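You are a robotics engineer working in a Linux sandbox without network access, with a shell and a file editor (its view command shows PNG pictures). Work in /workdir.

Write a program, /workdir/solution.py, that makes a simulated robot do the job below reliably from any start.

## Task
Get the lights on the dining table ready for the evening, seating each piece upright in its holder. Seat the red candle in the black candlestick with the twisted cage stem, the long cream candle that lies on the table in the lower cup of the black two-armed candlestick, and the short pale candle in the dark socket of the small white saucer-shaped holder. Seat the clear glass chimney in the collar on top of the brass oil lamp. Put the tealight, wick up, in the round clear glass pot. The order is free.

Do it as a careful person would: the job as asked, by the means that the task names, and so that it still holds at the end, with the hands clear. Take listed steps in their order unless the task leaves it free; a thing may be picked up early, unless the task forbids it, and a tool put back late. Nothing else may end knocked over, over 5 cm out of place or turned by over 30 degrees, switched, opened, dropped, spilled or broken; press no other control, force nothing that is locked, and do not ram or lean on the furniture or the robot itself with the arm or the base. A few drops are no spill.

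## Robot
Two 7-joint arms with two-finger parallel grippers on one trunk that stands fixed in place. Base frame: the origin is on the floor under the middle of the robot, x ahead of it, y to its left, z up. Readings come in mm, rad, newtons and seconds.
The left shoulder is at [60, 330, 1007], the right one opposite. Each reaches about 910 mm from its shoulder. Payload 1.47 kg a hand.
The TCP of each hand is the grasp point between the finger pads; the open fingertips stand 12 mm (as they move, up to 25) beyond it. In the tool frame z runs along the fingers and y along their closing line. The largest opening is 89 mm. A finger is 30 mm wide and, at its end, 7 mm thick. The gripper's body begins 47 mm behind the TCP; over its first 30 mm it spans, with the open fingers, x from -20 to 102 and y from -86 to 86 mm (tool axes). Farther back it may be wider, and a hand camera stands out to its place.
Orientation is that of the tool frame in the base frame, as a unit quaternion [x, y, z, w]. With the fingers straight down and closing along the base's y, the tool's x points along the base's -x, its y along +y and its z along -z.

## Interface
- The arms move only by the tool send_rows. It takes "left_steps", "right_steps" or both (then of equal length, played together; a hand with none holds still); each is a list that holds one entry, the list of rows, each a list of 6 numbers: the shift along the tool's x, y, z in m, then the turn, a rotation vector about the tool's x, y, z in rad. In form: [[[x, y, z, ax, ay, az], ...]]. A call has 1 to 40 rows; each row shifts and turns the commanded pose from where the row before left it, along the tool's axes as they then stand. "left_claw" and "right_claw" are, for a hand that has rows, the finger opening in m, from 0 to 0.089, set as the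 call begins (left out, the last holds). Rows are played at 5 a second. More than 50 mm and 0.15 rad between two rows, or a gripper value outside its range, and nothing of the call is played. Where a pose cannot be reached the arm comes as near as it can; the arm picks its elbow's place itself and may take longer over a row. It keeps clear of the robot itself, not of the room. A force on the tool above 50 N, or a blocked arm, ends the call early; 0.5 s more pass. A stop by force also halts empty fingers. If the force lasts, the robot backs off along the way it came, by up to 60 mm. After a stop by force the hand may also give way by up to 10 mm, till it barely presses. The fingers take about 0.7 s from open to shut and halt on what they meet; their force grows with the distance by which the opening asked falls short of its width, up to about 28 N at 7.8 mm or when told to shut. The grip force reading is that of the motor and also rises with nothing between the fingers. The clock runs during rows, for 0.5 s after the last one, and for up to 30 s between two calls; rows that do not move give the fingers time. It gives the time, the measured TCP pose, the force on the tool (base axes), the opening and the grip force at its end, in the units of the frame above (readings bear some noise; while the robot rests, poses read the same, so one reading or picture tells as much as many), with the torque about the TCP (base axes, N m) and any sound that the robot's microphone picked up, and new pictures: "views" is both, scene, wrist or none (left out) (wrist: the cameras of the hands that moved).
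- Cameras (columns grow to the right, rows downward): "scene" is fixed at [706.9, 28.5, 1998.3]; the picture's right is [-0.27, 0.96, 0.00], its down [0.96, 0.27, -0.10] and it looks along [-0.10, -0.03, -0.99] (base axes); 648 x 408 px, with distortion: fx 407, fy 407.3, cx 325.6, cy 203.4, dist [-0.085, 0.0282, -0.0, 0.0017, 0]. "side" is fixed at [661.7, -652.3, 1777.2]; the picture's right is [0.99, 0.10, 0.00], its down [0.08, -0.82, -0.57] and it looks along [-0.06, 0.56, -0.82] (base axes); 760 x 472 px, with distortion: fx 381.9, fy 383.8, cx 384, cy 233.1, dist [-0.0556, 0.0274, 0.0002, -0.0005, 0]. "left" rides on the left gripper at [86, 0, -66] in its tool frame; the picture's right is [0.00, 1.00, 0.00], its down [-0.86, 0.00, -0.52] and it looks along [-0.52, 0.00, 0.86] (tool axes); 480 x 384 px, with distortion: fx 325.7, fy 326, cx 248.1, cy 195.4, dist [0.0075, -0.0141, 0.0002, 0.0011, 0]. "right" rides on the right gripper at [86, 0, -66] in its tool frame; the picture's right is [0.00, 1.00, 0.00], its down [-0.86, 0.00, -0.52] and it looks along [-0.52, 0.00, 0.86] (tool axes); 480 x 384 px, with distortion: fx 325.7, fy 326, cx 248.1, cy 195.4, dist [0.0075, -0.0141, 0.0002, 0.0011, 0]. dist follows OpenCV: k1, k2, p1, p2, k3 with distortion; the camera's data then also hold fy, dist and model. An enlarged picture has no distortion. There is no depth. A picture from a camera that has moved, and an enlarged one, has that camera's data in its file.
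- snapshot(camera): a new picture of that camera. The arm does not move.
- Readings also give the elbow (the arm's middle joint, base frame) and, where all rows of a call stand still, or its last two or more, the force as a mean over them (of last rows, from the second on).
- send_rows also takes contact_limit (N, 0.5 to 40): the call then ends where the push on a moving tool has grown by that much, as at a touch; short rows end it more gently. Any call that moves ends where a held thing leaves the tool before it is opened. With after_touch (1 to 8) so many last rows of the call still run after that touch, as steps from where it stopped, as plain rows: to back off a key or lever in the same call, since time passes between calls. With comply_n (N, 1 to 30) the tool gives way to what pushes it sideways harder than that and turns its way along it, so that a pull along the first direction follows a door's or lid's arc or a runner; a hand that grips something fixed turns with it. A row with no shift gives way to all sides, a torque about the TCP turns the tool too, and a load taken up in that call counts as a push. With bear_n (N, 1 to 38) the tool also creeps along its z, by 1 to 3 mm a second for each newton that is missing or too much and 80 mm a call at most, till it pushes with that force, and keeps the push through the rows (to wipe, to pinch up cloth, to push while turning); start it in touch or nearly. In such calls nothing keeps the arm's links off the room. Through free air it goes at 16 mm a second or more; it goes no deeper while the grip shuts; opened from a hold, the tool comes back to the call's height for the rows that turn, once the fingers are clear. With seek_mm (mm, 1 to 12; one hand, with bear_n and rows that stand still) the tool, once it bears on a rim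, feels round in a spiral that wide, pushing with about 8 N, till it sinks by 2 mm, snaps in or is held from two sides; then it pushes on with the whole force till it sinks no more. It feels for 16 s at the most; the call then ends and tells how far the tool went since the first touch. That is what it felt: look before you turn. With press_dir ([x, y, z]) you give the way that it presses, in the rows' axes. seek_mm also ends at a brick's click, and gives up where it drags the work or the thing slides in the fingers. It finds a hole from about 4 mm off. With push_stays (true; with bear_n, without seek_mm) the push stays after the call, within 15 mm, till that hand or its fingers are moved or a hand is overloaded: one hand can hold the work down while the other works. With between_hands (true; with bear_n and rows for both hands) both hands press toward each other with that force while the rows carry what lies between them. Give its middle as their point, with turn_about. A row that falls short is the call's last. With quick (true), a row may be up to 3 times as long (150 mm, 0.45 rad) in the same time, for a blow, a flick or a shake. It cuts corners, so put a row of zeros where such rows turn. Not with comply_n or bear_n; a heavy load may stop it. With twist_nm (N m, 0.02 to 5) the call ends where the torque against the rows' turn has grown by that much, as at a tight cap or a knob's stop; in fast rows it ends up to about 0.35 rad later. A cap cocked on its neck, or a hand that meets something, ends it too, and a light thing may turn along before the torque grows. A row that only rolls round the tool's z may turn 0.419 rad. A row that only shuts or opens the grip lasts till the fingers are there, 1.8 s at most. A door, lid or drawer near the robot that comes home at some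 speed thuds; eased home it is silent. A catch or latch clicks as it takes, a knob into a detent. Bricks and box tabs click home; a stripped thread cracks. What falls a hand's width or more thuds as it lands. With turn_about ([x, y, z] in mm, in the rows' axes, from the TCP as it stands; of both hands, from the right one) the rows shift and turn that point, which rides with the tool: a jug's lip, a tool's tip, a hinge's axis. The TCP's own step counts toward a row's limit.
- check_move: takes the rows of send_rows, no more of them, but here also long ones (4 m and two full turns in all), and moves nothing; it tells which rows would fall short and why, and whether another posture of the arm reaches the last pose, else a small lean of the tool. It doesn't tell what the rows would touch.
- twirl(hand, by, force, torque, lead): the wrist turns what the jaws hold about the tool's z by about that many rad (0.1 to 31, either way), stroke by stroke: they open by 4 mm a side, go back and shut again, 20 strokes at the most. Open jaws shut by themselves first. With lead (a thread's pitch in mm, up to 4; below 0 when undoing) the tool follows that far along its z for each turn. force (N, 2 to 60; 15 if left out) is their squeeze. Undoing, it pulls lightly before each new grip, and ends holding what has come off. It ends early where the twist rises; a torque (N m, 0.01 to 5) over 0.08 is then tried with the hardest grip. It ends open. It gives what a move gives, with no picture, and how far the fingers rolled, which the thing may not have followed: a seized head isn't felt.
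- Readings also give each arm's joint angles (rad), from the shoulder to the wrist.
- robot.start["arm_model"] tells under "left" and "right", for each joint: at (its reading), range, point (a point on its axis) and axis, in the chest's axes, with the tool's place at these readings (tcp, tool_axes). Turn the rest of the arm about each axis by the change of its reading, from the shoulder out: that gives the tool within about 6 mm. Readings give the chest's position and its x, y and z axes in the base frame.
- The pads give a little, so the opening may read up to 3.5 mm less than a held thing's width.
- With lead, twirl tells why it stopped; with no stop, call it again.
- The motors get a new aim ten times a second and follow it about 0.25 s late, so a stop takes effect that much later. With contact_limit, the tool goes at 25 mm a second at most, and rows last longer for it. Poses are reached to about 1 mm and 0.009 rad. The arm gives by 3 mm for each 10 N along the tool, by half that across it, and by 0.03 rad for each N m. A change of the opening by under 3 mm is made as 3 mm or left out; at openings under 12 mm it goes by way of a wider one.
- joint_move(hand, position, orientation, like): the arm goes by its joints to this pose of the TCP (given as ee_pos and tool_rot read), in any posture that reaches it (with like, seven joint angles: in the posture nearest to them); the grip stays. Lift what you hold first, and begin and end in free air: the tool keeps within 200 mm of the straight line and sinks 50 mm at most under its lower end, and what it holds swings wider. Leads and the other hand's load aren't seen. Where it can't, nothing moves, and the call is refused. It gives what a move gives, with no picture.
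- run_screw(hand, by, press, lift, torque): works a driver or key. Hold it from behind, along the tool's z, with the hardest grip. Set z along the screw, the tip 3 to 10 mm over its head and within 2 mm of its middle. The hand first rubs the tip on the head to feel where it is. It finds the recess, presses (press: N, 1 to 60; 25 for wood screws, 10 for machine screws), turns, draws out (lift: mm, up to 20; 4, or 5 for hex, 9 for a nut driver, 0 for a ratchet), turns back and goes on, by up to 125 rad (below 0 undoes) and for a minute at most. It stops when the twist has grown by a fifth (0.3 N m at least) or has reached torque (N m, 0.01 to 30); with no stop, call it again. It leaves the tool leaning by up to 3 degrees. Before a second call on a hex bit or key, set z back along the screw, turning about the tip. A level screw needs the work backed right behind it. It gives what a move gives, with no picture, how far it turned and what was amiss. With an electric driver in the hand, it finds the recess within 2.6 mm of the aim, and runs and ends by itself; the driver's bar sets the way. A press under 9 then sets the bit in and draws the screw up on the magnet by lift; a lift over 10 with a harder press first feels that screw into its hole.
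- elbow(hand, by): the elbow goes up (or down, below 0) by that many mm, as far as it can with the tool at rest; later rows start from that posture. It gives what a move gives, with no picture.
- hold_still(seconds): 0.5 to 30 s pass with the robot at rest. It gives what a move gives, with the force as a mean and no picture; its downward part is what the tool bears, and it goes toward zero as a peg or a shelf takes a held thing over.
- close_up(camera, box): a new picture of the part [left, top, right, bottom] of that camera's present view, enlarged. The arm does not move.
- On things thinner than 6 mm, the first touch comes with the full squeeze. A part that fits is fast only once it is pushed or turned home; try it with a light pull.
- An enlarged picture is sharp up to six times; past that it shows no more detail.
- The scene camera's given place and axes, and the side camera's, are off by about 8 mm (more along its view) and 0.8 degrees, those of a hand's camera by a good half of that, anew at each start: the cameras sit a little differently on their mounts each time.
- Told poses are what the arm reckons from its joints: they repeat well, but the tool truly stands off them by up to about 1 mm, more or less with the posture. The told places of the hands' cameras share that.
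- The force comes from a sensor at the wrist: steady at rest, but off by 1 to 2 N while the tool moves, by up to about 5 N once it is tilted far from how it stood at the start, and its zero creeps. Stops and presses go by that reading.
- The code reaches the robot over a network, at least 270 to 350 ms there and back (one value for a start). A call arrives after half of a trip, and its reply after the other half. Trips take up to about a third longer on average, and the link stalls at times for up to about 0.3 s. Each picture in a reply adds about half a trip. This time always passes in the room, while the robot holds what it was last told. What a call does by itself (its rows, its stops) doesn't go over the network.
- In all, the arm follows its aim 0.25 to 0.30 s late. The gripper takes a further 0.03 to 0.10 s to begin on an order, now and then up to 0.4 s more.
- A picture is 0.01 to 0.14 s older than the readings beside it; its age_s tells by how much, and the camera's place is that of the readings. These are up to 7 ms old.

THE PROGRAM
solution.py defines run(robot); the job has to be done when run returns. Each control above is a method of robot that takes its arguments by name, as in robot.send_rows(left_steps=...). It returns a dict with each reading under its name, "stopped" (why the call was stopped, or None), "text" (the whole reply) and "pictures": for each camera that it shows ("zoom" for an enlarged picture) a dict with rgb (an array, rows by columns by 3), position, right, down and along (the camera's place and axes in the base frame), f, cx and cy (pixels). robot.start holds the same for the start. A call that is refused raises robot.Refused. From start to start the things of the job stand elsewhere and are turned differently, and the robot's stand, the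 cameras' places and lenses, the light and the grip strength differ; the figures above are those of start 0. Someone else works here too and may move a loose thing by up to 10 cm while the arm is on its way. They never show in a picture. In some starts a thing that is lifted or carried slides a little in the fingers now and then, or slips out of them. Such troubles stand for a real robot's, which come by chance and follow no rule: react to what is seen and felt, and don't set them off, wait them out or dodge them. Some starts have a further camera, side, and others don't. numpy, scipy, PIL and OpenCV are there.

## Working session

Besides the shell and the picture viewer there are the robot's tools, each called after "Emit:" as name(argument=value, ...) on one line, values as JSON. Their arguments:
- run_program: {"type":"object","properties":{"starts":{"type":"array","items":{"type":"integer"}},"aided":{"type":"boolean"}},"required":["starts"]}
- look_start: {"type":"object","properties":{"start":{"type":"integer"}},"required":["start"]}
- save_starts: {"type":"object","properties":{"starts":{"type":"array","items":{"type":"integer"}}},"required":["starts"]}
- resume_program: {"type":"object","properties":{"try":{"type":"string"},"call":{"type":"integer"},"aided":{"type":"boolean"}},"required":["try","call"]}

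Start 0 reads:
t: 0.0
left_ee_pos: [300.5, 111.8, 1304.7]
left_tool_rot: [0.001, 1.0, -0.001, 0.0]
left_contact_force: [0.0, 0.0, 0.0]
left_wrist_torque: [0.0, 0.0, 0.0]
left_finger_gap: 88.9
left_gripper_force: 0.1
left_joint angles: [0.723, -0.183, 0.01, 1.197, 0.003, 2.126, -2.409]
left_elbow: [59.1, 331.0, 1305.0]
right_ee_pos: [362.8, -147.6, 1230.8]
right_tool_rot: [0.0, 1.0, -0.001, 0.001]
right_contact_force: [0.0, 0.0, 0.0]
right_wrist_torque: [0.0, 0.0, 0.0]
right_finger_gap: 88.9
right_gripper_force: 0.0
right_joint angles: [1.073, -0.298, -0.386, 1.541, -0.119, 1.876, -2.477]
right_elbow: [58.0, -374.2, 1301.0]
chest position: [0.0, 0.1, 1007.1]
chest axes: [[1.0, -0.0004, 0.0], [0.0004, 1.0, 0.0], [0.0, 0.0, 1.0]]
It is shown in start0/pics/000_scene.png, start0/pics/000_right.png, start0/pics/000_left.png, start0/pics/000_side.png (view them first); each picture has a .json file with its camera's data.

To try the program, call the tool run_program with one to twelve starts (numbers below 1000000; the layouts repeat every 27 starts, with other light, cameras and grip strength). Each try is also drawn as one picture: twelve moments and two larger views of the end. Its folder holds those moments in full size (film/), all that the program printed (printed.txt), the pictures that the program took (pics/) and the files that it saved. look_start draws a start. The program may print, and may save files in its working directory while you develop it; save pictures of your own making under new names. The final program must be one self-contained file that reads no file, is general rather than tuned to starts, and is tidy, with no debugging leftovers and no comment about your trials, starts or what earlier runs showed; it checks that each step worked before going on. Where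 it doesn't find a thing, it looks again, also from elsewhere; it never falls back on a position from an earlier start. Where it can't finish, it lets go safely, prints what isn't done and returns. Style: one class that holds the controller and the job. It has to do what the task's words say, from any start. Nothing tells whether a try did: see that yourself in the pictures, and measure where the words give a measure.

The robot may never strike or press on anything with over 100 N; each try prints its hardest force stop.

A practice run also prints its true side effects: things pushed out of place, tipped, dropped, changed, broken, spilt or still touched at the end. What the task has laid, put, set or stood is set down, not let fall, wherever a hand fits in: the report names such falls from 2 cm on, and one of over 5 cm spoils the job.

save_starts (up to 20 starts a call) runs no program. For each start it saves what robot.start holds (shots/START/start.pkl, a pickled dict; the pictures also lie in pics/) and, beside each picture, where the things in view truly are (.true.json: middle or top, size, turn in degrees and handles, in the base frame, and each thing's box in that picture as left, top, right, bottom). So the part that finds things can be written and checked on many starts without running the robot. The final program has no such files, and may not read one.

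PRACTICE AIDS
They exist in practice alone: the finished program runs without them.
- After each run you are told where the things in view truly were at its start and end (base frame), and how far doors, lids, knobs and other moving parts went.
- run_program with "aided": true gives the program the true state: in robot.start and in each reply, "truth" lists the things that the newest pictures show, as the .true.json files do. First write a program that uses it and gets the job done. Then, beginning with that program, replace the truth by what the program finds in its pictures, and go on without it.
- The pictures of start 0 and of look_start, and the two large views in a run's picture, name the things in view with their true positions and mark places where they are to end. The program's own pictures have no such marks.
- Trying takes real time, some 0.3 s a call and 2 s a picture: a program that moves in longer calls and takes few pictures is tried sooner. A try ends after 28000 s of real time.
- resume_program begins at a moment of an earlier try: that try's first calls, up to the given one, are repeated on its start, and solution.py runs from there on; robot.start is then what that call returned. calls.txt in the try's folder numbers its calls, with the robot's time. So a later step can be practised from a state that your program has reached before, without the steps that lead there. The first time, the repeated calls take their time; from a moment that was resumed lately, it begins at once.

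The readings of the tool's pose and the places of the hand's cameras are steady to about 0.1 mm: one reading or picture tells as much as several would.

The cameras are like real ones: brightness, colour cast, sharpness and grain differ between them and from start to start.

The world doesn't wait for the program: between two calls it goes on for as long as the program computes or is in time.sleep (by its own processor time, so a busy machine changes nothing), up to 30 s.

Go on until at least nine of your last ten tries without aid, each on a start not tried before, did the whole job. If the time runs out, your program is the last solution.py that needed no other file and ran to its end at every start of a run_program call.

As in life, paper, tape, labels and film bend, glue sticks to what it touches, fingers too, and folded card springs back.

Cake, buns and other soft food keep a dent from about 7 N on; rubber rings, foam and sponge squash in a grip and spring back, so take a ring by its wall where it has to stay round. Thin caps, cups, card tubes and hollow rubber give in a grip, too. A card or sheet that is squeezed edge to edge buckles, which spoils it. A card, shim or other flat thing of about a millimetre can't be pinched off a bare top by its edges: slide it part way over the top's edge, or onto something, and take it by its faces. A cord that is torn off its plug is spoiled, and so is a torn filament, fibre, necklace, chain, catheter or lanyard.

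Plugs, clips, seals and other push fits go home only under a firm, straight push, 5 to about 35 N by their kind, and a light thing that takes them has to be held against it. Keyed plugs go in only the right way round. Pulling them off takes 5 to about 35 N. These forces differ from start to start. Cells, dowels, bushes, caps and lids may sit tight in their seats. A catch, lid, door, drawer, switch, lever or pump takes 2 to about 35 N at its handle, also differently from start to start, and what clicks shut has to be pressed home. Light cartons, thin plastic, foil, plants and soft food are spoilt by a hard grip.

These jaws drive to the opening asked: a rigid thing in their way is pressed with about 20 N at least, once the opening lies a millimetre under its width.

```bash
cd /workdir; ls -laR . | head -60; nproc; free -g; python3 -c "import cv2, numpy, scipy; print(cv2.__version__, numpy.__version__, scipy.__version__)"; python3 --version; pip list 2>/dev/null
```

```text
.:
total 16
drwxr-xr-x  4 agent agent 4096 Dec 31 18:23 .
drwxr-xr-x 22 root  root  4096 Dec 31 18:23 ..
drwxr-xr-x  2 agent agent 4096 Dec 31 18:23 pics
drwxr-xr-x  3 agent agent 4096 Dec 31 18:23 start0

./pics:
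total 8
drwxr-xr-x 2 agent agent 4096 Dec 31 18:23 .
drwxr-xr-x 4 agent agent 4096 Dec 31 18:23 ..

./start0:
total 12
drwxr-xr-x 3 agent agent 4096 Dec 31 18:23 .
drwxr-xr-x 4 agent agent 4096 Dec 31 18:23 ..
drwxr-xr-x 2 agent agent 4096 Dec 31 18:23 pics

./start0/pics:
total 1428
drwxr-xr-x 2 agent agent   4096 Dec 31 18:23 .
drwxr-xr-x 3 agent agent   4096 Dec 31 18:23 ..
-rw-r--r-- 1 agent agent    273 Jan  1  1970 000_left.json
-rw-r--r-- 1 agent agent 252621 Jan  1  1970 000_left.png
-rw-r--r-- 1 agent agent    272 Jan  1  1970 000_right.json
-rw-r--r-- 1 agent agent 233910 Jan  1  1970 000_right.png
-rw-r--r-- 1 agent agent    270 Jan  1  1970 000_scene.json
-rw-r--r-- 1 agent agent 348227 Jan  1  1970 000_scene.png
-rw-r--r-- 1 agent agent    275 Jan  1  1970 000_side.json
-rw-r--r-- 1 agent agent 591636 Jan  1  1970 000_side.png
2
               total        used        free      shared  buff/cache   available
Mem:               3           0           3           0           0           3
Swap:              0           0           0
4.12.0 2.3.5 1.16.1
Python 3.13.15
```

View /workdir/start0/pics/000_scene.png

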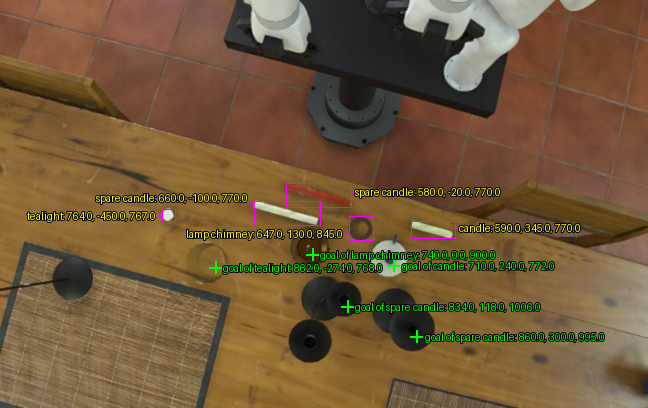

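View /workdir/start0/pics/000_side.png

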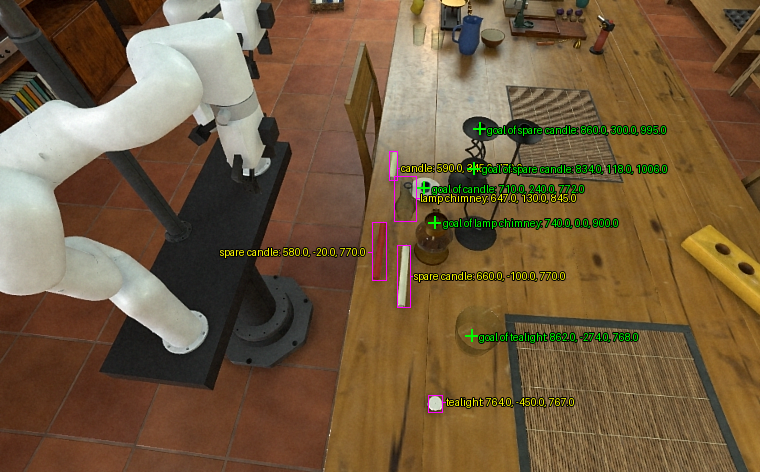

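View /workdir/start0/pics/000_left.png

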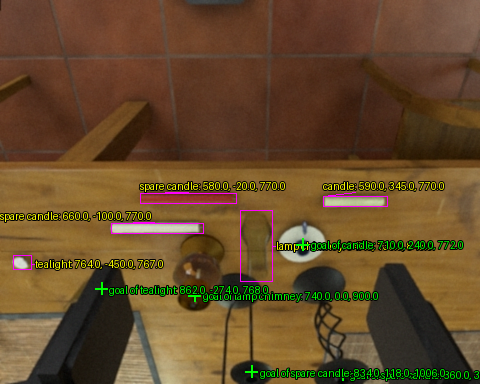

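View /workdir/start0/pics/000_right.png

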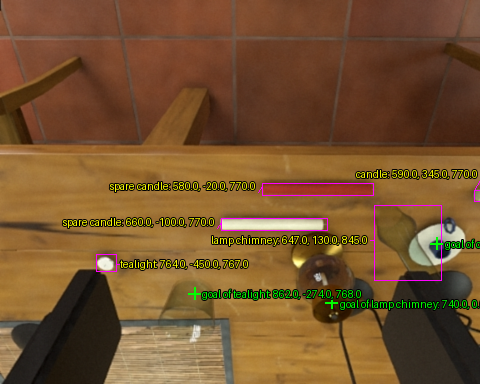

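Emit:
save_starts(starts=[0,1,2,3,4,5,6,7,8,9,10,11,12,13,14,15,16,17,18,19])

```text
shots/0: start.pkl, pics/000_scene.true.json, pics/000_right.true.json, pics/000_left.true.json, pics/000_side.true.json
shots/1: start.pkl, pics/000_scene.true.json, pics/000_right.true.json, pics/000_left.true.json, pics/000_side.true.json
shots/2: start.pkl, pics/000_scene.true.json, pics/000_right.true.json, pics/000_left.true.json, pics/000_side.true.json
shots/3: start.pkl, pics/000_scene.true.json, pics/000_right.true.json, pics/000_left.true.json, pics/000_side.true.json
shots/4: start.pkl, pics/000_scene.true.json, pics/000_right.true.json, pics/000_left.true.json, pics/000_side.true.json
shots/5: start.pkl, pics/000_scene.true.json, pics/000_right.true.json, pics/000_left.true.json, pics/000_side.true.json
shots/6: start.pkl, pics/000_scene.true.json, pics/000_right.true.json, pics/000_left.true.json, pics/000_side.true.json
shots/7: start.pkl, pics/000_scene.true.json, pics/000_right.true.json, pics/000_left.true.json, pics/000_side.true.json
shots/8: start.pkl, pics/000_scene.true.json, pics/000_right.true.json, pics/000_left.true.json, pics/000_side.true.json
shots/9: start.pkl, pics/000_scene.true.json, pics/000_right.true.json, pics/000_left.true.json, pics/000_side.true.json
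shots/10: start.pkl, pics/000_scene.true.json, pics/000_right.true.json, pics/000_left.true.json, pics/000_side.true.json
shots/11: start.pkl, pics/000_scene.true.json, pics/000_right.true.json, pics/000_left.true.json, pics/000_side.true.json
shots/12: start.pkl, pics/000_scene.true.json, pics/000_right.true.json, pics/000_left.true.json, pics/000_side.true.json
shots/13: start.pkl, pics/000_scene.true.json, pics/000_right.true.json, pics/000_left.true.json, pics/000_side.true.json
shots/14: start.pkl, pics/000_scene.true.json, pics/000_right.true.json, pics/000_left.true.json, pics/000_side.true.json
shots/15: start.pkl, pics/000_scene.true.json, pics/000_right.true.json, pics/000_left.true.json, pics/000_side.true.json
shots/16: start.pkl, pics/000_scene.true.json, pics/000_right.true.json, pics/000_left.true.json, pics/000_side.true.json
shots/17: start.pkl, pics/000_scene.true.json, pics/000_right.true.json, pics/000_left.true.json, pics/000_side.true.json
shots/18: start.pkl, pics/000_scene.true.json, pics/000_right.true.json, pics/000_left.true.json, pics/000_side.true.json
shots/19: start.pkl, pics/000_scene.true.json, pics/000_right.true.json, pics/000_left.true.json, pics/000_side.true.json
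```

```bash
cd /workdir; cat start0/pics/*.json; ls; ls -R shots | head -30
```

```text
{"position": [214.0, 112.7, 1371.0], "right": [-0.0004, 1.0, -0.0016], "down": [0.8561, 0.0012, 0.5168], "along": [0.5168, -0.0012, -0.8561], "f": 325.7, "cx": 248.1, "cy": 195.4, "fy": 326.0, "dist": [0.0075, -0.0141, 0.0002, 0.0011, 0], "model": "radial", "age_s": 0.048}{"position": [275.7, -147.9, 1296.9], "right": [-0.0011, 1.0, -0.0029], "down": [0.8554, 0.0024, 0.518], "along": [0.518, -0.0018, -0.8554], "f": 325.7, "cx": 248.1, "cy": 195.4, "fy": 326.0, "dist": [0.0075, -0.0141, 0.0002, 0.0011, 0], "model": "radial", "age_s": 0.023}{"position": [706.9, 28.5, 1998.3], "right": [-0.2699, 0.9629, 0.0], "down": [0.9578, 0.2684, -0.1027], "along": [-0.0989, -0.0277, -0.9947], "f": 407.0, "cx": 325.6, "cy": 203.4, "fy": 407.3, "dist": [-0.085, 0.0282, -0.0, 0.0017, 0], "model": "radial", "age_s": 0.031}{"position": [661.7, -652.3, 1777.2], "right": [0.9947, 0.1026, 0.0], "down": [0.0845, -0.8196, -0.5667], "along": [-0.0581, 0.5637, -0.8239], "f": 381.9, "cx": 384.0, "cy": 233.1, "fy": 383.8, "dist": [-0.0556, 0.0274, 0.0002, -0.0005, 0], "model": "radial", "age_s": 0.025}pics
shots
start0
shots:
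0
1
10
11
12
13
14
15
16
17
18
19
2
3
4
5
6
7
8
9

shots/0:
pics
start.pkl

shots/0/pics:
000_left.json
000_left.png
000_left.true.json
```

Emit:
save_starts(starts=[20,21,22,23,24,25,26,27,28,29,30,31,32,33,34,35,36,37,38,39])

```text
shots/20: start.pkl, pics/000_scene.true.json, pics/000_right.true.json, pics/000_left.true.json, pics/000_side.true.json
shots/21: start.pkl, pics/000_scene.true.json, pics/000_right.true.json, pics/000_left.true.json, pics/000_side.true.json
shots/22: start.pkl, pics/000_scene.true.json, pics/000_right.true.json, pics/000_left.true.json, pics/000_side.true.json
shots/23: start.pkl, pics/000_scene.true.json, pics/000_right.true.json, pics/000_left.true.json, pics/000_side.true.json
shots/24: start.pkl, pics/000_scene.true.json, pics/000_right.true.json, pics/000_left.true.json, pics/000_side.true.json
shots/25: start.pkl, pics/000_scene.true.json, pics/000_right.true.json, pics/000_left.true.json, pics/000_side.true.json
shots/26: start.pkl, pics/000_scene.true.json, pics/000_right.true.json, pics/000_left.true.json, pics/000_side.true.json
shots/27: start.pkl, pics/000_scene.true.json, pics/000_right.true.json, pics/000_left.true.json, pics/000_side.true.json
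shots/28: start.pkl, pics/000_scene.true.json, pics/000_right.true.json, pics/000_left.true.json, pics/000_side.true.json
shots/29: start.pkl, pics/000_scene.true.json, pics/000_right.true.json, pics/000_left.true.json, pics/000_side.true.json
shots/30: start.pkl, pics/000_scene.true.json, pics/000_right.true.json, pics/000_left.true.json, pics/000_side.true.json
shots/31: start.pkl, pics/000_scene.true.json, pics/000_right.true.json, pics/000_left.true.json, pics/000_side.true.json
shots/32: start.pkl, pics/000_scene.true.json, pics/000_right.true.json, pics/000_left.true.json, pics/000_side.true.json
shots/33: start.pkl, pics/000_scene.true.json, pics/000_right.true.json, pics/000_left.true.json, pics/000_side.true.json
shots/34: start.pkl, pics/000_scene.true.json, pics/000_right.true.json, pics/000_left.true.json, pics/000_side.true.json
shots/35: start.pkl, pics/000_scene.true.json, pics/000_right.true.json, pics/000_left.true.json, pics/000_side.true.json
shots/36: start.pkl, pics/000_scene.true.json, pics/000_right.true.json, pics/000_left.true.json, pics/000_side.true.json
shots/37: start.pkl, pics/000_scene.true.json, pics/000_right.true.json, pics/000_left.true.json, pics/000_side.true.json
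shots/38: start.pkl, pics/000_scene.true.json, pics/000_right.true.json, pics/000_left.true.json, pics/000_side.true.json
shots/39: start.pkl, pics/000_scene.true.json, pics/000_right.true.json, pics/000_left.true.json, pics/000_side.true.json
```

```bash
cd /workdir; ls shots/0/pics; cat shots/0/pics/000_scene.true.json; echo; python3 -c "
import pickle
s=pickle.load(open('shots/0/start.pkl','rb'))
for k,v in s.items():
    if k=='pictures':
        for c,p in v.items(): print(c,{a:(b.shape if hasattr(b,'shape') and b.size>10 else b) for a,b in p.items()})
    else: print(k,repr(v))
"
```

```text
000_left.json
000_left.png
000_left.true.json
000_right.json
000_right.png
000_right.true.json
000_scene.json
000_scene.png
000_scene.true.json
000_side.json
000_side.png
000_side.true.json
{"time_s": 0.0, "things": [{"name": "spare candle", "centre": [580.0, -20.0, 770.0], "size": [22.0, 19.0, 200.0], "yaw": 180.0, "tilt": 90, "foot_top_z": [760.0, 779.0], "box": [286, 183, 351, 207]}, {"name": "twisted candlestick socket", "top": [860.0, 300.0, 995.0], "size": [26.0, 26.0], "yaw": 180.0}, {"name": "spare candle", "centre": [660.0, -100.0, 770.0], "size": [22.0, 19.0, 200.0], "yaw": 180.0, "tilt": 90, "foot_top_z": [760.0, 779.0], "box": [254, 201, 320, 225]}, {"name": "twin candlestick low socket", "top": [834.0, 118.0, 1006.0], "size": [26.0, 26.0], "yaw": 180.0}, {"name": "candle", "centre": [590.0, 345.0, 770.0], "size": [22.0, 21.0, 130.0], "yaw": 180.0, "tilt": 90, "foot_top_z": [760.0, 781.0], "box": [411, 221, 455, 238]}, {"name": "chamberstick socket", "top": [710.0, 240.0, 772.0], "size": [26.0, 26.0], "yaw": 120.0}, {"name": "lamp chimney", "centre": [647.0, 130.0, 845.0], "size": [54.0, 54.0, 170.0], "yaw": -56.0, "tilt": 0, "foot_top_z": [760.0, 930.0], "box": [349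, 216, 373, 240]}, {"name": "lamp gallery", "top": [740.0, 0.0, 900.0], "size": [62.0, 62.0], "yaw": 180.0}, {"name": "tealight", "centre": [764.0, -450.0, 767.0], "size": [37.0, 37.0, 15.0], "yaw": 3.0, "tilt": 0, "foot_top_z": [760.0, 775.0], "box": [162, 209, 175, 221]}, {"name": "glass pot", "top": [862.0, -274.0, 768.0], "size": [69.0, 69.0], "yaw": 130.0}]}
stopped None
text 't: 0.0\nleft_ee_pos: [300.5, 111.8, 1304.7]\nleft_tool_rot: [0.001, 1.0, -0.001, 0.0]\nleft_contact_force: [0.0, 0.0, 0.0]\nleft_wrist_torque: [0.0, 0.0, 0.0]\nleft_finger_gap: 88.9\nleft_gripper_force: 0.1\nleft_joint angles: [0.723, -0.183, 0.01, 1.197, 0.003, 2.126, -2.409]\nleft_elbow: [59.1, 331.0, 1305.0]\nright_ee_pos: [362.8, -147.6, 1230.8]\nright_tool_rot: [0.0, 1.0, -0.001, 0.001]\nright_contact_force: [0.0, 0.0, 0.0]\nright_wrist_torque: [0.0, 0.0, 0.0]\nright_finger_gap: 88.9\nright_gripper_force: 0.0\nright_joint angles: [1.073, -0.298, -0.386, 1.541, -0.119, 1.876, -2.477]\nright_elbow: [58.0, -374.2, 1301.0]\nchest position: [0.0, 0.1, 1007.1]\nchest axes: [[1.0, -0.0004, 0.0], [0.0004, 1.0, 0.0], [0.0, 0.0, 1.0]]'
t 0.0
left_ee_pos [300.5, 111.8, 1304.7]
left_tool_rot [0.001, 1.0, -0.001, 0.0]
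left_contact_force [0.0, 0.0, 0.0]
left_wrist_torque [0.0, 0.0, 0.0]
left_finger_gap 88.9
left_gripper_force 0.1
left_joint angles [0.723, -0.183, 0.01, 1.197, 0.003, 2.126, -2.409]
left_elbow [59.1, 331.0, 1305.0]
right_ee_pos [362.8, -147.6, 1230.8]
right_tool_rot [0.0, 1.0, -0.001, 0.001]
right_contact_force [0.0, 0.0, 0.0]
right_wrist_torque [0.0, 0.0, 0.0]
right_finger_gap 88.9
right_gripper_force 0.0
right_joint angles [1.073, -0.298, -0.386, 1.541, -0.119, 1.876, -2.477]
right_elbow [58.0, -374.2, 1301.0]
chest position [0.0, 0.1, 1007.1]
chest axes [[1.0, -0.0004, 0.0], [0.0004, 1.0, 0.0], [0.0, 0.0, 1.0]]
scene {'position': array([ 706.9,   28.5, 1998.3]), 'right': array([-0.2699,  0.9629,  0.    ]), 'down': array([ 0.9578,  0.2684, -0.1027]), 'along': array([-0.0989, -0.0277, -0.9947]), 'f': 407.0, 'cx': 325.6, 'cy': 203.4, 'fy': 407.3, 'dist': array([-0.085 ,  0.0282, -0.    ,  0.0017,  0.    ]), 'model': 'radial', 'age_s': 0.031, 'rgb': (408, 648, 3)}
right {'position': array([ 275.7, -147.9, 1296.9]), 'right': array([-0.0011,  1.    , -0.0029]), 'down': array([0.8554, 0.0024, 0.518 ]), 'along': array([ 0.518 , -0.0018, -0.8554]), 'f': 325.7, 'cx': 248.1, 'cy': 195.4, 'fy': 326.0, 'dist': array([ 0.0075, -0.0141,  0.0002,  0.0011,  0.    ]), 'model': 'radial', 'age_s': 0.023, 'rgb': (384, 480, 3)}
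left {'position': array([ 214. ,  112.7, 1371. ]), 'right': array([-4.0e-04,  1.0e+00, -1.6e-03]), 'down': array([0.8561, 0.0012, 0.5168]), 'along': array([ 0.5168, -0.0012, -0.8561]), 'f': 325.7, 'cx': 248.1, 'cy': 195.4, 'fy': 326.0, 'dist': array([ 0.0075, -0.0141,  0.0002,  0.0011,  0.    ]), 'model': 'radial', 'age_s': 0.048, 'rgb': (384, 480, 3)}
side {'position': array([ 661.7, -652.3, 1777.2]), 'right': array([0.9947, 0.1026, 0.    ]), 'down': array([ 0.0845, -0.8196, -0.5667]), 'along': array([-0.0581,  0.5637, -0.8239]), 'f': 381.9, 'cx': 384.0, 'cy': 233.1, 'fy': 383.8, 'dist': array([-0.0556,  0.0274,  0.0002, -0.0005,  0.    ]), 'model': 'radial', 'age_s': 0.025, 'rgb': (472, 760, 3)}
arm_model {'left': {'at': [0.72204, -0.18256, 0.011, 1.19695, 0.00314, 2.12651, -2.40768], 'range': [[-3.05433, 3.05433], [-2.02458, 2.05949], [-3.05433, 3.05433], [-0.05236, 3.15905], [-3.05433, 3.05433], [-1.65806, 3.10669], [-3.05433, 3.05433]], 'point': [[60.0, 330.0, 0.0], [60.0, 330.0, 0.0], [20.1, 365.2, 288.1], [58.4, 330.6, 297.7], [243.9, 163.0, 544.4], [243.9, 163.0, 544.4], [300.3, 112.0, 447.4]], 'axis': [[0.0, 0.0, -1.0], [0.6609, 0.7504, 0.0], [0.1362, -0.12, -0.9834], [0.669, 0.7432, 0.002], [-0.6304, 0.5689, -0.5282], [0.6703, 0.7421, -0.0007], [0.0, 0.001, 1.0]], 'slides': [False, False, False, False, False, False, False], 'tcp': [300.3, 111.8, 297.6], 'tool_axes': [[-1.0, 0.0007, 0.0], [0.0007, 1.0, -0.001], [0.0, -0.001, -1.0]]}, 'right': {'at': [1.0725, -0.29863, -0.38659, 1.5413, -0.11921, 1.87588, -2.47627], 'range': [[-3.05433, 3.05433], [-2.02458, 2.05949], [-3.05433, 3.05433], [-0.05236, 3.15905], [-3.05433, 3.05433], [-1.65806, 3.10669], [-3.05433, 3.05433]], 'point': [[60.0, -330.0, 0.0], [60.0, -330.0, 0.0], [18.8, -405.7, 280.0], [58.4, -374.4, 294.3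], [302.6, -193.8, 470.7], [302.6, -193.8, 470.7], [362.5, -147.1, 373.7]], 'axis': [[0.0, 0.0, 1.0], [-0.8784, 0.4779, 0.0], [-0.1406, -0.2584, 0.9557], [-0.6414, 0.7591, 0.1109], [0.7497, 0.5896, 0.3005], [-0.6175, 0.7866, -0.0025], [0.0017, -0.0019, -1.0]], 'slides': [False, False, False, False, False, False, False], 'tcp': [362.8, -147.3, 223.9], 'tool_axes': [[-1.0, -0.0003, -0.0017], [-0.0003, 1.0, -0.0019], [0.0017, -0.0019, -1.0]]}}
```

```bash
cd /workdir; cat > tab.py <<'E'
import json,pickle,sys
import numpy as np
for i in range(40):
    s=pickle.load(open(f'shots/{i}/start.pkl','rb'))
    T={}
    for c in s['pictures']:
        seen={}
        for t in json.load(open(f'shots/{i}/pics/000_{c}.true.json'))['things']:
            n=t['name']; key=(n,tuple(t.get('centre',t.get('top'))))
            T[key]=t
    print(i,list(s['pictures']),s['chest position'],s['left_ee_pos'],s['right_ee_pos'])
    if i<6:
      for k,t in T.items(): print('    ',k,t['size'],t['yaw'],t.get('tilt'),t.get('foot_top_z'))
E
python3 tab.py
```

```text
0 ['scene', 'right', 'left', 'side'] [0.0, 0.1, 1007.1] [300.5, 111.8, 1304.7] [362.8, -147.6, 1230.8]
     ('spare candle', (580.0, -20.0, 770.0)) [22.0, 19.0, 200.0] 180.0 90 [760.0, 779.0]
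     ('twisted candlestick socket', (860.0, 300.0, 995.0)) [26.0, 26.0] 180.0 None None
     ('spare candle', (660.0, -100.0, 770.0)) [22.0, 19.0, 200.0] 180.0 90 [760.0, 779.0]
     ('twin candlestick low socket', (834.0, 118.0, 1006.0)) [26.0, 26.0] 180.0 None None
     ('candle', (590.0, 345.0, 770.0)) [22.0, 21.0, 130.0] 180.0 90 [760.0, 781.0]
     ('chamberstick socket', (710.0, 240.0, 772.0)) [26.0, 26.0] 120.0 None None
     ('lamp chimney', (647.0, 130.0, 845.0)) [54.0, 54.0, 170.0] -56.0 0 [760.0, 930.0]
     ('lamp gallery', (740.0, 0.0, 900.0)) [62.0, 62.0] 180.0 None None
     ('tealight', (764.0, -450.0, 767.0)) [37.0, 37.0, 15.0] 3.0 0 [760.0, 775.0]
     ('glass pot', (862.0, -274.0, 768.0)) [69.0, 69.0] 130.0 None None
1 ['scene', 'right', 'left', 'side'] [-0.1, 0.0, 1007.0] [355.1, 164.5, 1257.7] [380.4, -92.5, 1227.2]
     ('spare candle', (580.0, 30.0, 770.0)) [22.0, 19.0, 200.0] 180.0 90 [760.0, 779.0]
     ('twisted candlestick socket', (860.0, 350.0, 995.0)) [26.0, 26.0] 180.0 None None
     ('spare candle', (660.0, -50.0, 770.0)) [22.0, 19.0, 200.0] 180.0 90 [760.0, 779.0]
     ('twin candlestick low socket', (834.0, 168.0, 1006.0)) [26.0, 26.0] 180.0 None None
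     ('candle', (590.0, 395.0, 770.0)) [22.0, 21.0, 130.0] 180.0 90 [760.0, 781.0]
     ('chamberstick socket', (710.0, 290.0, 772.0)) [26.0, 26.0] 120.0 None None
     ('lamp chimney', (586.0, 191.0, 845.0)) [54.0, 54.0, 170.0] 98.0 0 [760.0, 930.0]
     ('lamp gallery', (740.0, 50.0, 900.0)) [62.0, 62.0] 180.0 None None
     ('tealight', (574.0, -297.0, 767.0)) [37.0, 37.0, 15.0] 124.0 0 [760.0, 775.0]
     ('glass pot', (871.0, -251.0, 768.0)) [69.0, 69.0] 97.0 None None
2 ['scene', 'right', 'left', 'side'] [0.2, 0.1, 1007.0] [274.5, 165.1, 1288.5] [294.2, -125.7, 1282.2]
     ('spare candle', (580.0, -20.0, 770.0)) [22.0, 19.0, 200.0] 180.0 90 [760.0, 779.0]
     ('twisted candlestick socket', (860.0, 300.0, 995.0)) [26.0, 26.0] 180.0 None None
     ('spare candle', (660.0, -100.0, 770.0)) [22.0, 19.0, 200.0] 180.0 90 [760.0, 779.0]
     ('twin candlestick low socket', (834.0, 118.0, 1006.0)) [26.0, 26.0] 180.0 None None
     ('candle', (590.0, 345.0, 770.0)) [22.0, 21.0, 130.0] 180.0 90 [760.0, 781.0]
     ('chamberstick socket', (710.0, 240.0, 772.0)) [26.0, 26.0] 120.0 None None
     ('lamp chimney', (693.0, 115.0, 845.0)) [54.0, 54.0, 170.0] -134.0 0 [760.0, 930.0]
     ('lamp gallery', (740.0, 0.0, 900.0)) [62.0, 62.0] 180.0 None None
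     ('tealight', (599.0, -286.0, 767.0)) [37.0, 37.0, 15.0] 178.0 0 [760.0, 775.0]
     ('glass pot', (801.0, -354.0, 768.0)) [69.0, 69.0] 9.0 None None
3 ['scene', 'right', 'left', 'side'] [-0.1, -0.0, 1007.0] [330.4, 211.2, 1234.1] [307.5, -90.7, 1257.6]
     ('spare candle', (630.0, 30.0, 770.0)) [22.0, 19.0, 200.0] 180.0 90 [760.0, 779.0]
     ('twisted candlestick socket', (910.0, 350.0, 995.0)) [26.0, 26.0] 180.0 None None
     ('spare candle', (710.0, -50.0, 770.0)) [22.0, 19.0, 200.0] 180.0 90 [760.0, 779.0]
     ('twin candlestick low socket', (884.0, 167.0, 1006.0)) [26.0, 26.0] 180.0 None None
     ('candle', (640.0, 395.0, 770.0)) [22.0, 21.0, 130.0] 180.0 90 [760.0, 781.0]
     ('chamberstick socket', (760.0, 290.0, 772.0)) [26.0, 26.0] 120.0 None None
     ('lamp chimney', (722.0, 174.0, 845.0)) [54.0, 54.0, 170.0] 99.0 0 [760.0, 930.0]
     ('lamp gallery', (790.0, 50.0, 900.0)) [62.0, 62.0] 180.0 None None
     ('tealight', (857.0, -319.0, 767.0)) [37.0, 37.0, 15.0] -141.0 0 [760.0, 775.0]
     ('glass pot', (860.0, -210.0, 768.0)) [69.0, 69.0] 179.0 None None
4 ['scene', 'right', 'left', 'side'] [-0.0, -0.0, 1007.0] [277.3, 161.7, 1322.9] [295.4, -124.3, 1304.7]
     ('spare candle', (580.0, -20.0, 770.0)) [22.0, 19.0, 200.0] 180.0 90 [760.0, 779.0]
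     ('twisted candlestick socket', (860.0, 300.0, 995.0)) [26.0, 26.0] 180.0 None None
     ('spare candle', (660.0, -100.0, 770.0)) [22.0, 19.0, 200.0] 180.0 90 [760.0, 779.0]
     ('twin candlestick low socket', (834.0, 118.0, 1006.0)) [26.0, 26.0] 180.0 None None
     ('candle', (590.0, 345.0, 770.0)) [22.0, 21.0, 130.0] 180.0 90 [760.0, 781.0]
     ('chamberstick socket', (710.0, 240.0, 772.0)) [26.0, 26.0] 120.0 None None
     ('lamp chimney', (643.0, 62.0, 845.0)) [54.0, 54.0, 170.0] 90.0 0 [760.0, 930.0]
     ('lamp gallery', (740.0, 0.0, 900.0)) [62.0, 62.0] 180.0 None None
     ('tealight', (809.0, -423.0, 767.0)) [37.0, 37.0, 15.0] 21.0 0 [760.0, 775.0]
     ('glass pot', (818.0, -257.0, 768.0)) [69.0, 69.0] -10.0 None None
5 ['scene', 'right', 'left', 'side'] [-0.1, -0.0, 1006.8] [342.6, 188.6, 1236.3] [351.8, -172.1, 1229.0]
     ('spare candle', (580.0, -20.0, 770.0)) [22.0, 19.0, 200.0] 180.0 90 [760.0, 779.0]
     ('twisted candlestick socket', (860.0, 300.0, 995.0)) [26.0, 26.0] 180.0 None None
     ('spare candle', (660.0, -100.0, 770.0)) [22.0, 19.0, 200.0] 180.0 90 [760.0, 779.0]
     ('twin candlestick low socket', (834.0, 118.0, 1006.0)) [26.0, 26.0] 180.0 None None
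     ('candle', (590.0, 345.0, 770.0)) [22.0, 21.0, 130.0] 180.0 90 [760.0, 781.0]
     ('chamberstick socket', (710.0, 240.0, 772.0)) [26.0, 26.0] 120.0 None None
     ('lamp chimney', (557.0, 147.0, 845.0)) [54.0, 54.0, 170.0] -148.0 0 [760.0, 930.0]
     ('lamp gallery', (740.0, 0.0, 900.0)) [62.0, 62.0] 180.0 None None
     ('tealight', (715.0, -338.0, 767.0)) [37.0, 37.0, 15.0] 68.0 0 [760.0, 775.0]
     ('glass pot', (860.0, -372.0, 768.0)) [69.0, 69.0] 170.0 None None
6 ['scene', 'right', 'left', 'side'] [-0.1, -0.0, 1007.2] [283.7, 149.3, 1293.8] [302.0, -106.2, 1293.5]
7 ['scene', 'right', 'left', 'side'] [-0.1, 0.2, 1006.9] [344.2, 186.6, 1256.7] [363.3, -146.0, 1236.1]
8 ['scene', 'right', 'left', 'side'] [0.1, -0.1, 1006.8] [359.7, 155.4, 1196.6] [296.7, -122.1, 1303.6]
9 ['scene', 'right', 'left', 'side'] [0.0, 0.1, 1006.9] [361.2, 151.2, 1236.8] [293.5, -127.8, 1299.3]
10 ['scene', 'right', 'left', 'side'] [-0.1, 0.0, 1007.0] [350.2, 175.4, 1251.1] [377.6, -103.0, 1233.2]
11 ['scene', 'right', 'left', 'side'] [-0.2, -0.1, 1007.0] [334.6, 204.1, 1223.9] [370.5, -127.4, 1196.7]
12 ['scene', 'right', 'left', 'side'] [-0.0, -0.0, 1007.2] [348.9, 177.4, 1250.2] [366.2, -137.2, 1234.9]
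13 ['scene', 'right', 'left', 'side'] [-0.2, 0.1, 1006.9] [297.7, 118.7, 1259.4] [285.4, -144.4, 1316.0]
14 ['scene', 'right', 'left', 'side'] [0.0, 0.1, 1006.9] [288.7, 139.2, 1279.4] [367.9, -132.7, 1221.9]
15 ['scene', 'right', 'left', 'side'] [0.1, -0.1, 1006.9] [309.4, 83.3, 1254.0] [364.5, -143.3, 1221.2]
16 ['scene', 'right', 'left', 'side'] [-0.0, -0.0, 1006.8] [360.6, 153.0, 1259.0] [355.2, -165.3, 1265.0]
17 ['scene', 'right', 'left', 'side'] [0.1, -0.0, 1007.1] [328.4, 213.7, 1280.2] [372.4, -121.5, 1220.5]
18 ['scene', 'right', 'left', 'side'] [0.1, 0.0, 1007.0] [295.9, 123.7, 1292.5] [289.2, -137.7, 1307.8]
19 ['scene', 'right', 'left', 'side'] [-0.0, -0.1, 1007.1] [301.0, 112.1, 1283.7] [372.9, -119.3, 1217.7]
20 ['scene', 'right', 'left', 'side'] [0.0, -0.0, 1007.1] [300.2, 112.0, 1255.3] [289.4, -137.9, 1277.7]
21 ['scene', 'right', 'left', 'side'] [0.0, -0.3, 1007.0] [288.1, 139.7, 1308.8] [347.2, -181.8, 1226.6]
22 ['scene', 'right', 'left', 'side'] [0.1, -0.1, 1006.9] [328.8, 211.9, 1245.1] [366.0, -138.5, 1252.6]
23 ['scene', 'right', 'left', 'side'] [0.1, 0.1, 1007.0] [282.8, 150.4, 1320.4] [361.7, -149.1, 1252.7]
24 ['scene', 'right', 'left', 'side'] [-0.1, -0.1, 1006.8] [278.3, 158.5, 1315.0] [310.7, -77.8, 1273.9]
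25 ['scene', 'right', 'left', 'side'] [-0.1, 0.2, 1007.0] [329.7, 211.0, 1246.4] [380.9, -92.2, 1196.8]
26 ['scene', 'right', 'left', 'side'] [0.1, -0.2, 1007.1] [290.5, 135.4, 1316.5] [356.3, -162.3, 1244.2]
27 ['scene', 'right', 'left', 'side'] [-0.1, 0.1, 1006.9] [296.1, 122.6, 1290.7] [362.6, -146.0, 1232.1]
28 ['scene', 'right', 'left', 'side'] [0.0, 0.0, 1007.2] [325.9, 216.9, 1253.1] [382.0, -86.9, 1197.2]
29 ['scene', 'right', 'left', 'side'] [0.0, 0.0, 1007.0] [358.1, 157.1, 1241.5] [372.8, -120.0, 1196.9]
30 ['scene', 'right', 'left', 'side'] [0.1, 0.1, 1006.7] [324.1, 220.0, 1251.5] [377.4, -104.6, 1217.0]
31 ['scene', 'right', 'left', 'side'] [-0.1, 0.2, 1007.0] [359.3, 155.2, 1243.8] [295.0, -123.1, 1294.9]
32 ['scene', 'right', 'left', 'side'] [-0.1, 0.0, 1007.0] [359.3, 155.2, 1260.2] [359.9, -154.3, 1221.0]
33 ['scene', 'right', 'left', 'side'] [-0.0, 0.2, 1007.2] [280.7, 155.3, 1286.5] [366.2, -137.8, 1197.1]
34 ['scene', 'right', 'left', 'side'] [-0.2, 0.1, 1006.9] [354.4, 165.1, 1267.2] [368.1, -133.7, 1243.9]
35 ['scene', 'right', 'left', 'side'] [0.2, -0.1, 1006.8] [288.2, 139.5, 1284.4] [289.3, -137.2, 1306.4]
36 ['scene', 'right', 'left', 'side'] [-0.1, -0.0, 1007.0] [370.0, 128.4, 1237.6] [346.3, -181.9, 1260.2]
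37 ['scene', 'right', 'left', 'side'] [0.1, 0.1, 1007.2] [322.4, 222.5, 1250.8] [375.0, -113.1, 1197.3]
38 ['scene', 'right', 'left', 'side'] [0.2, -0.0, 1007.0] [345.0, 185.2, 1226.2] [380.7, -89.4, 1196.3]
39 ['scene', 'right', 'left', 'side'] [0.2, -0.1, 1007.0] [321.3, 224.0, 1224.2] [301.2, -109.6, 1291.2]
```

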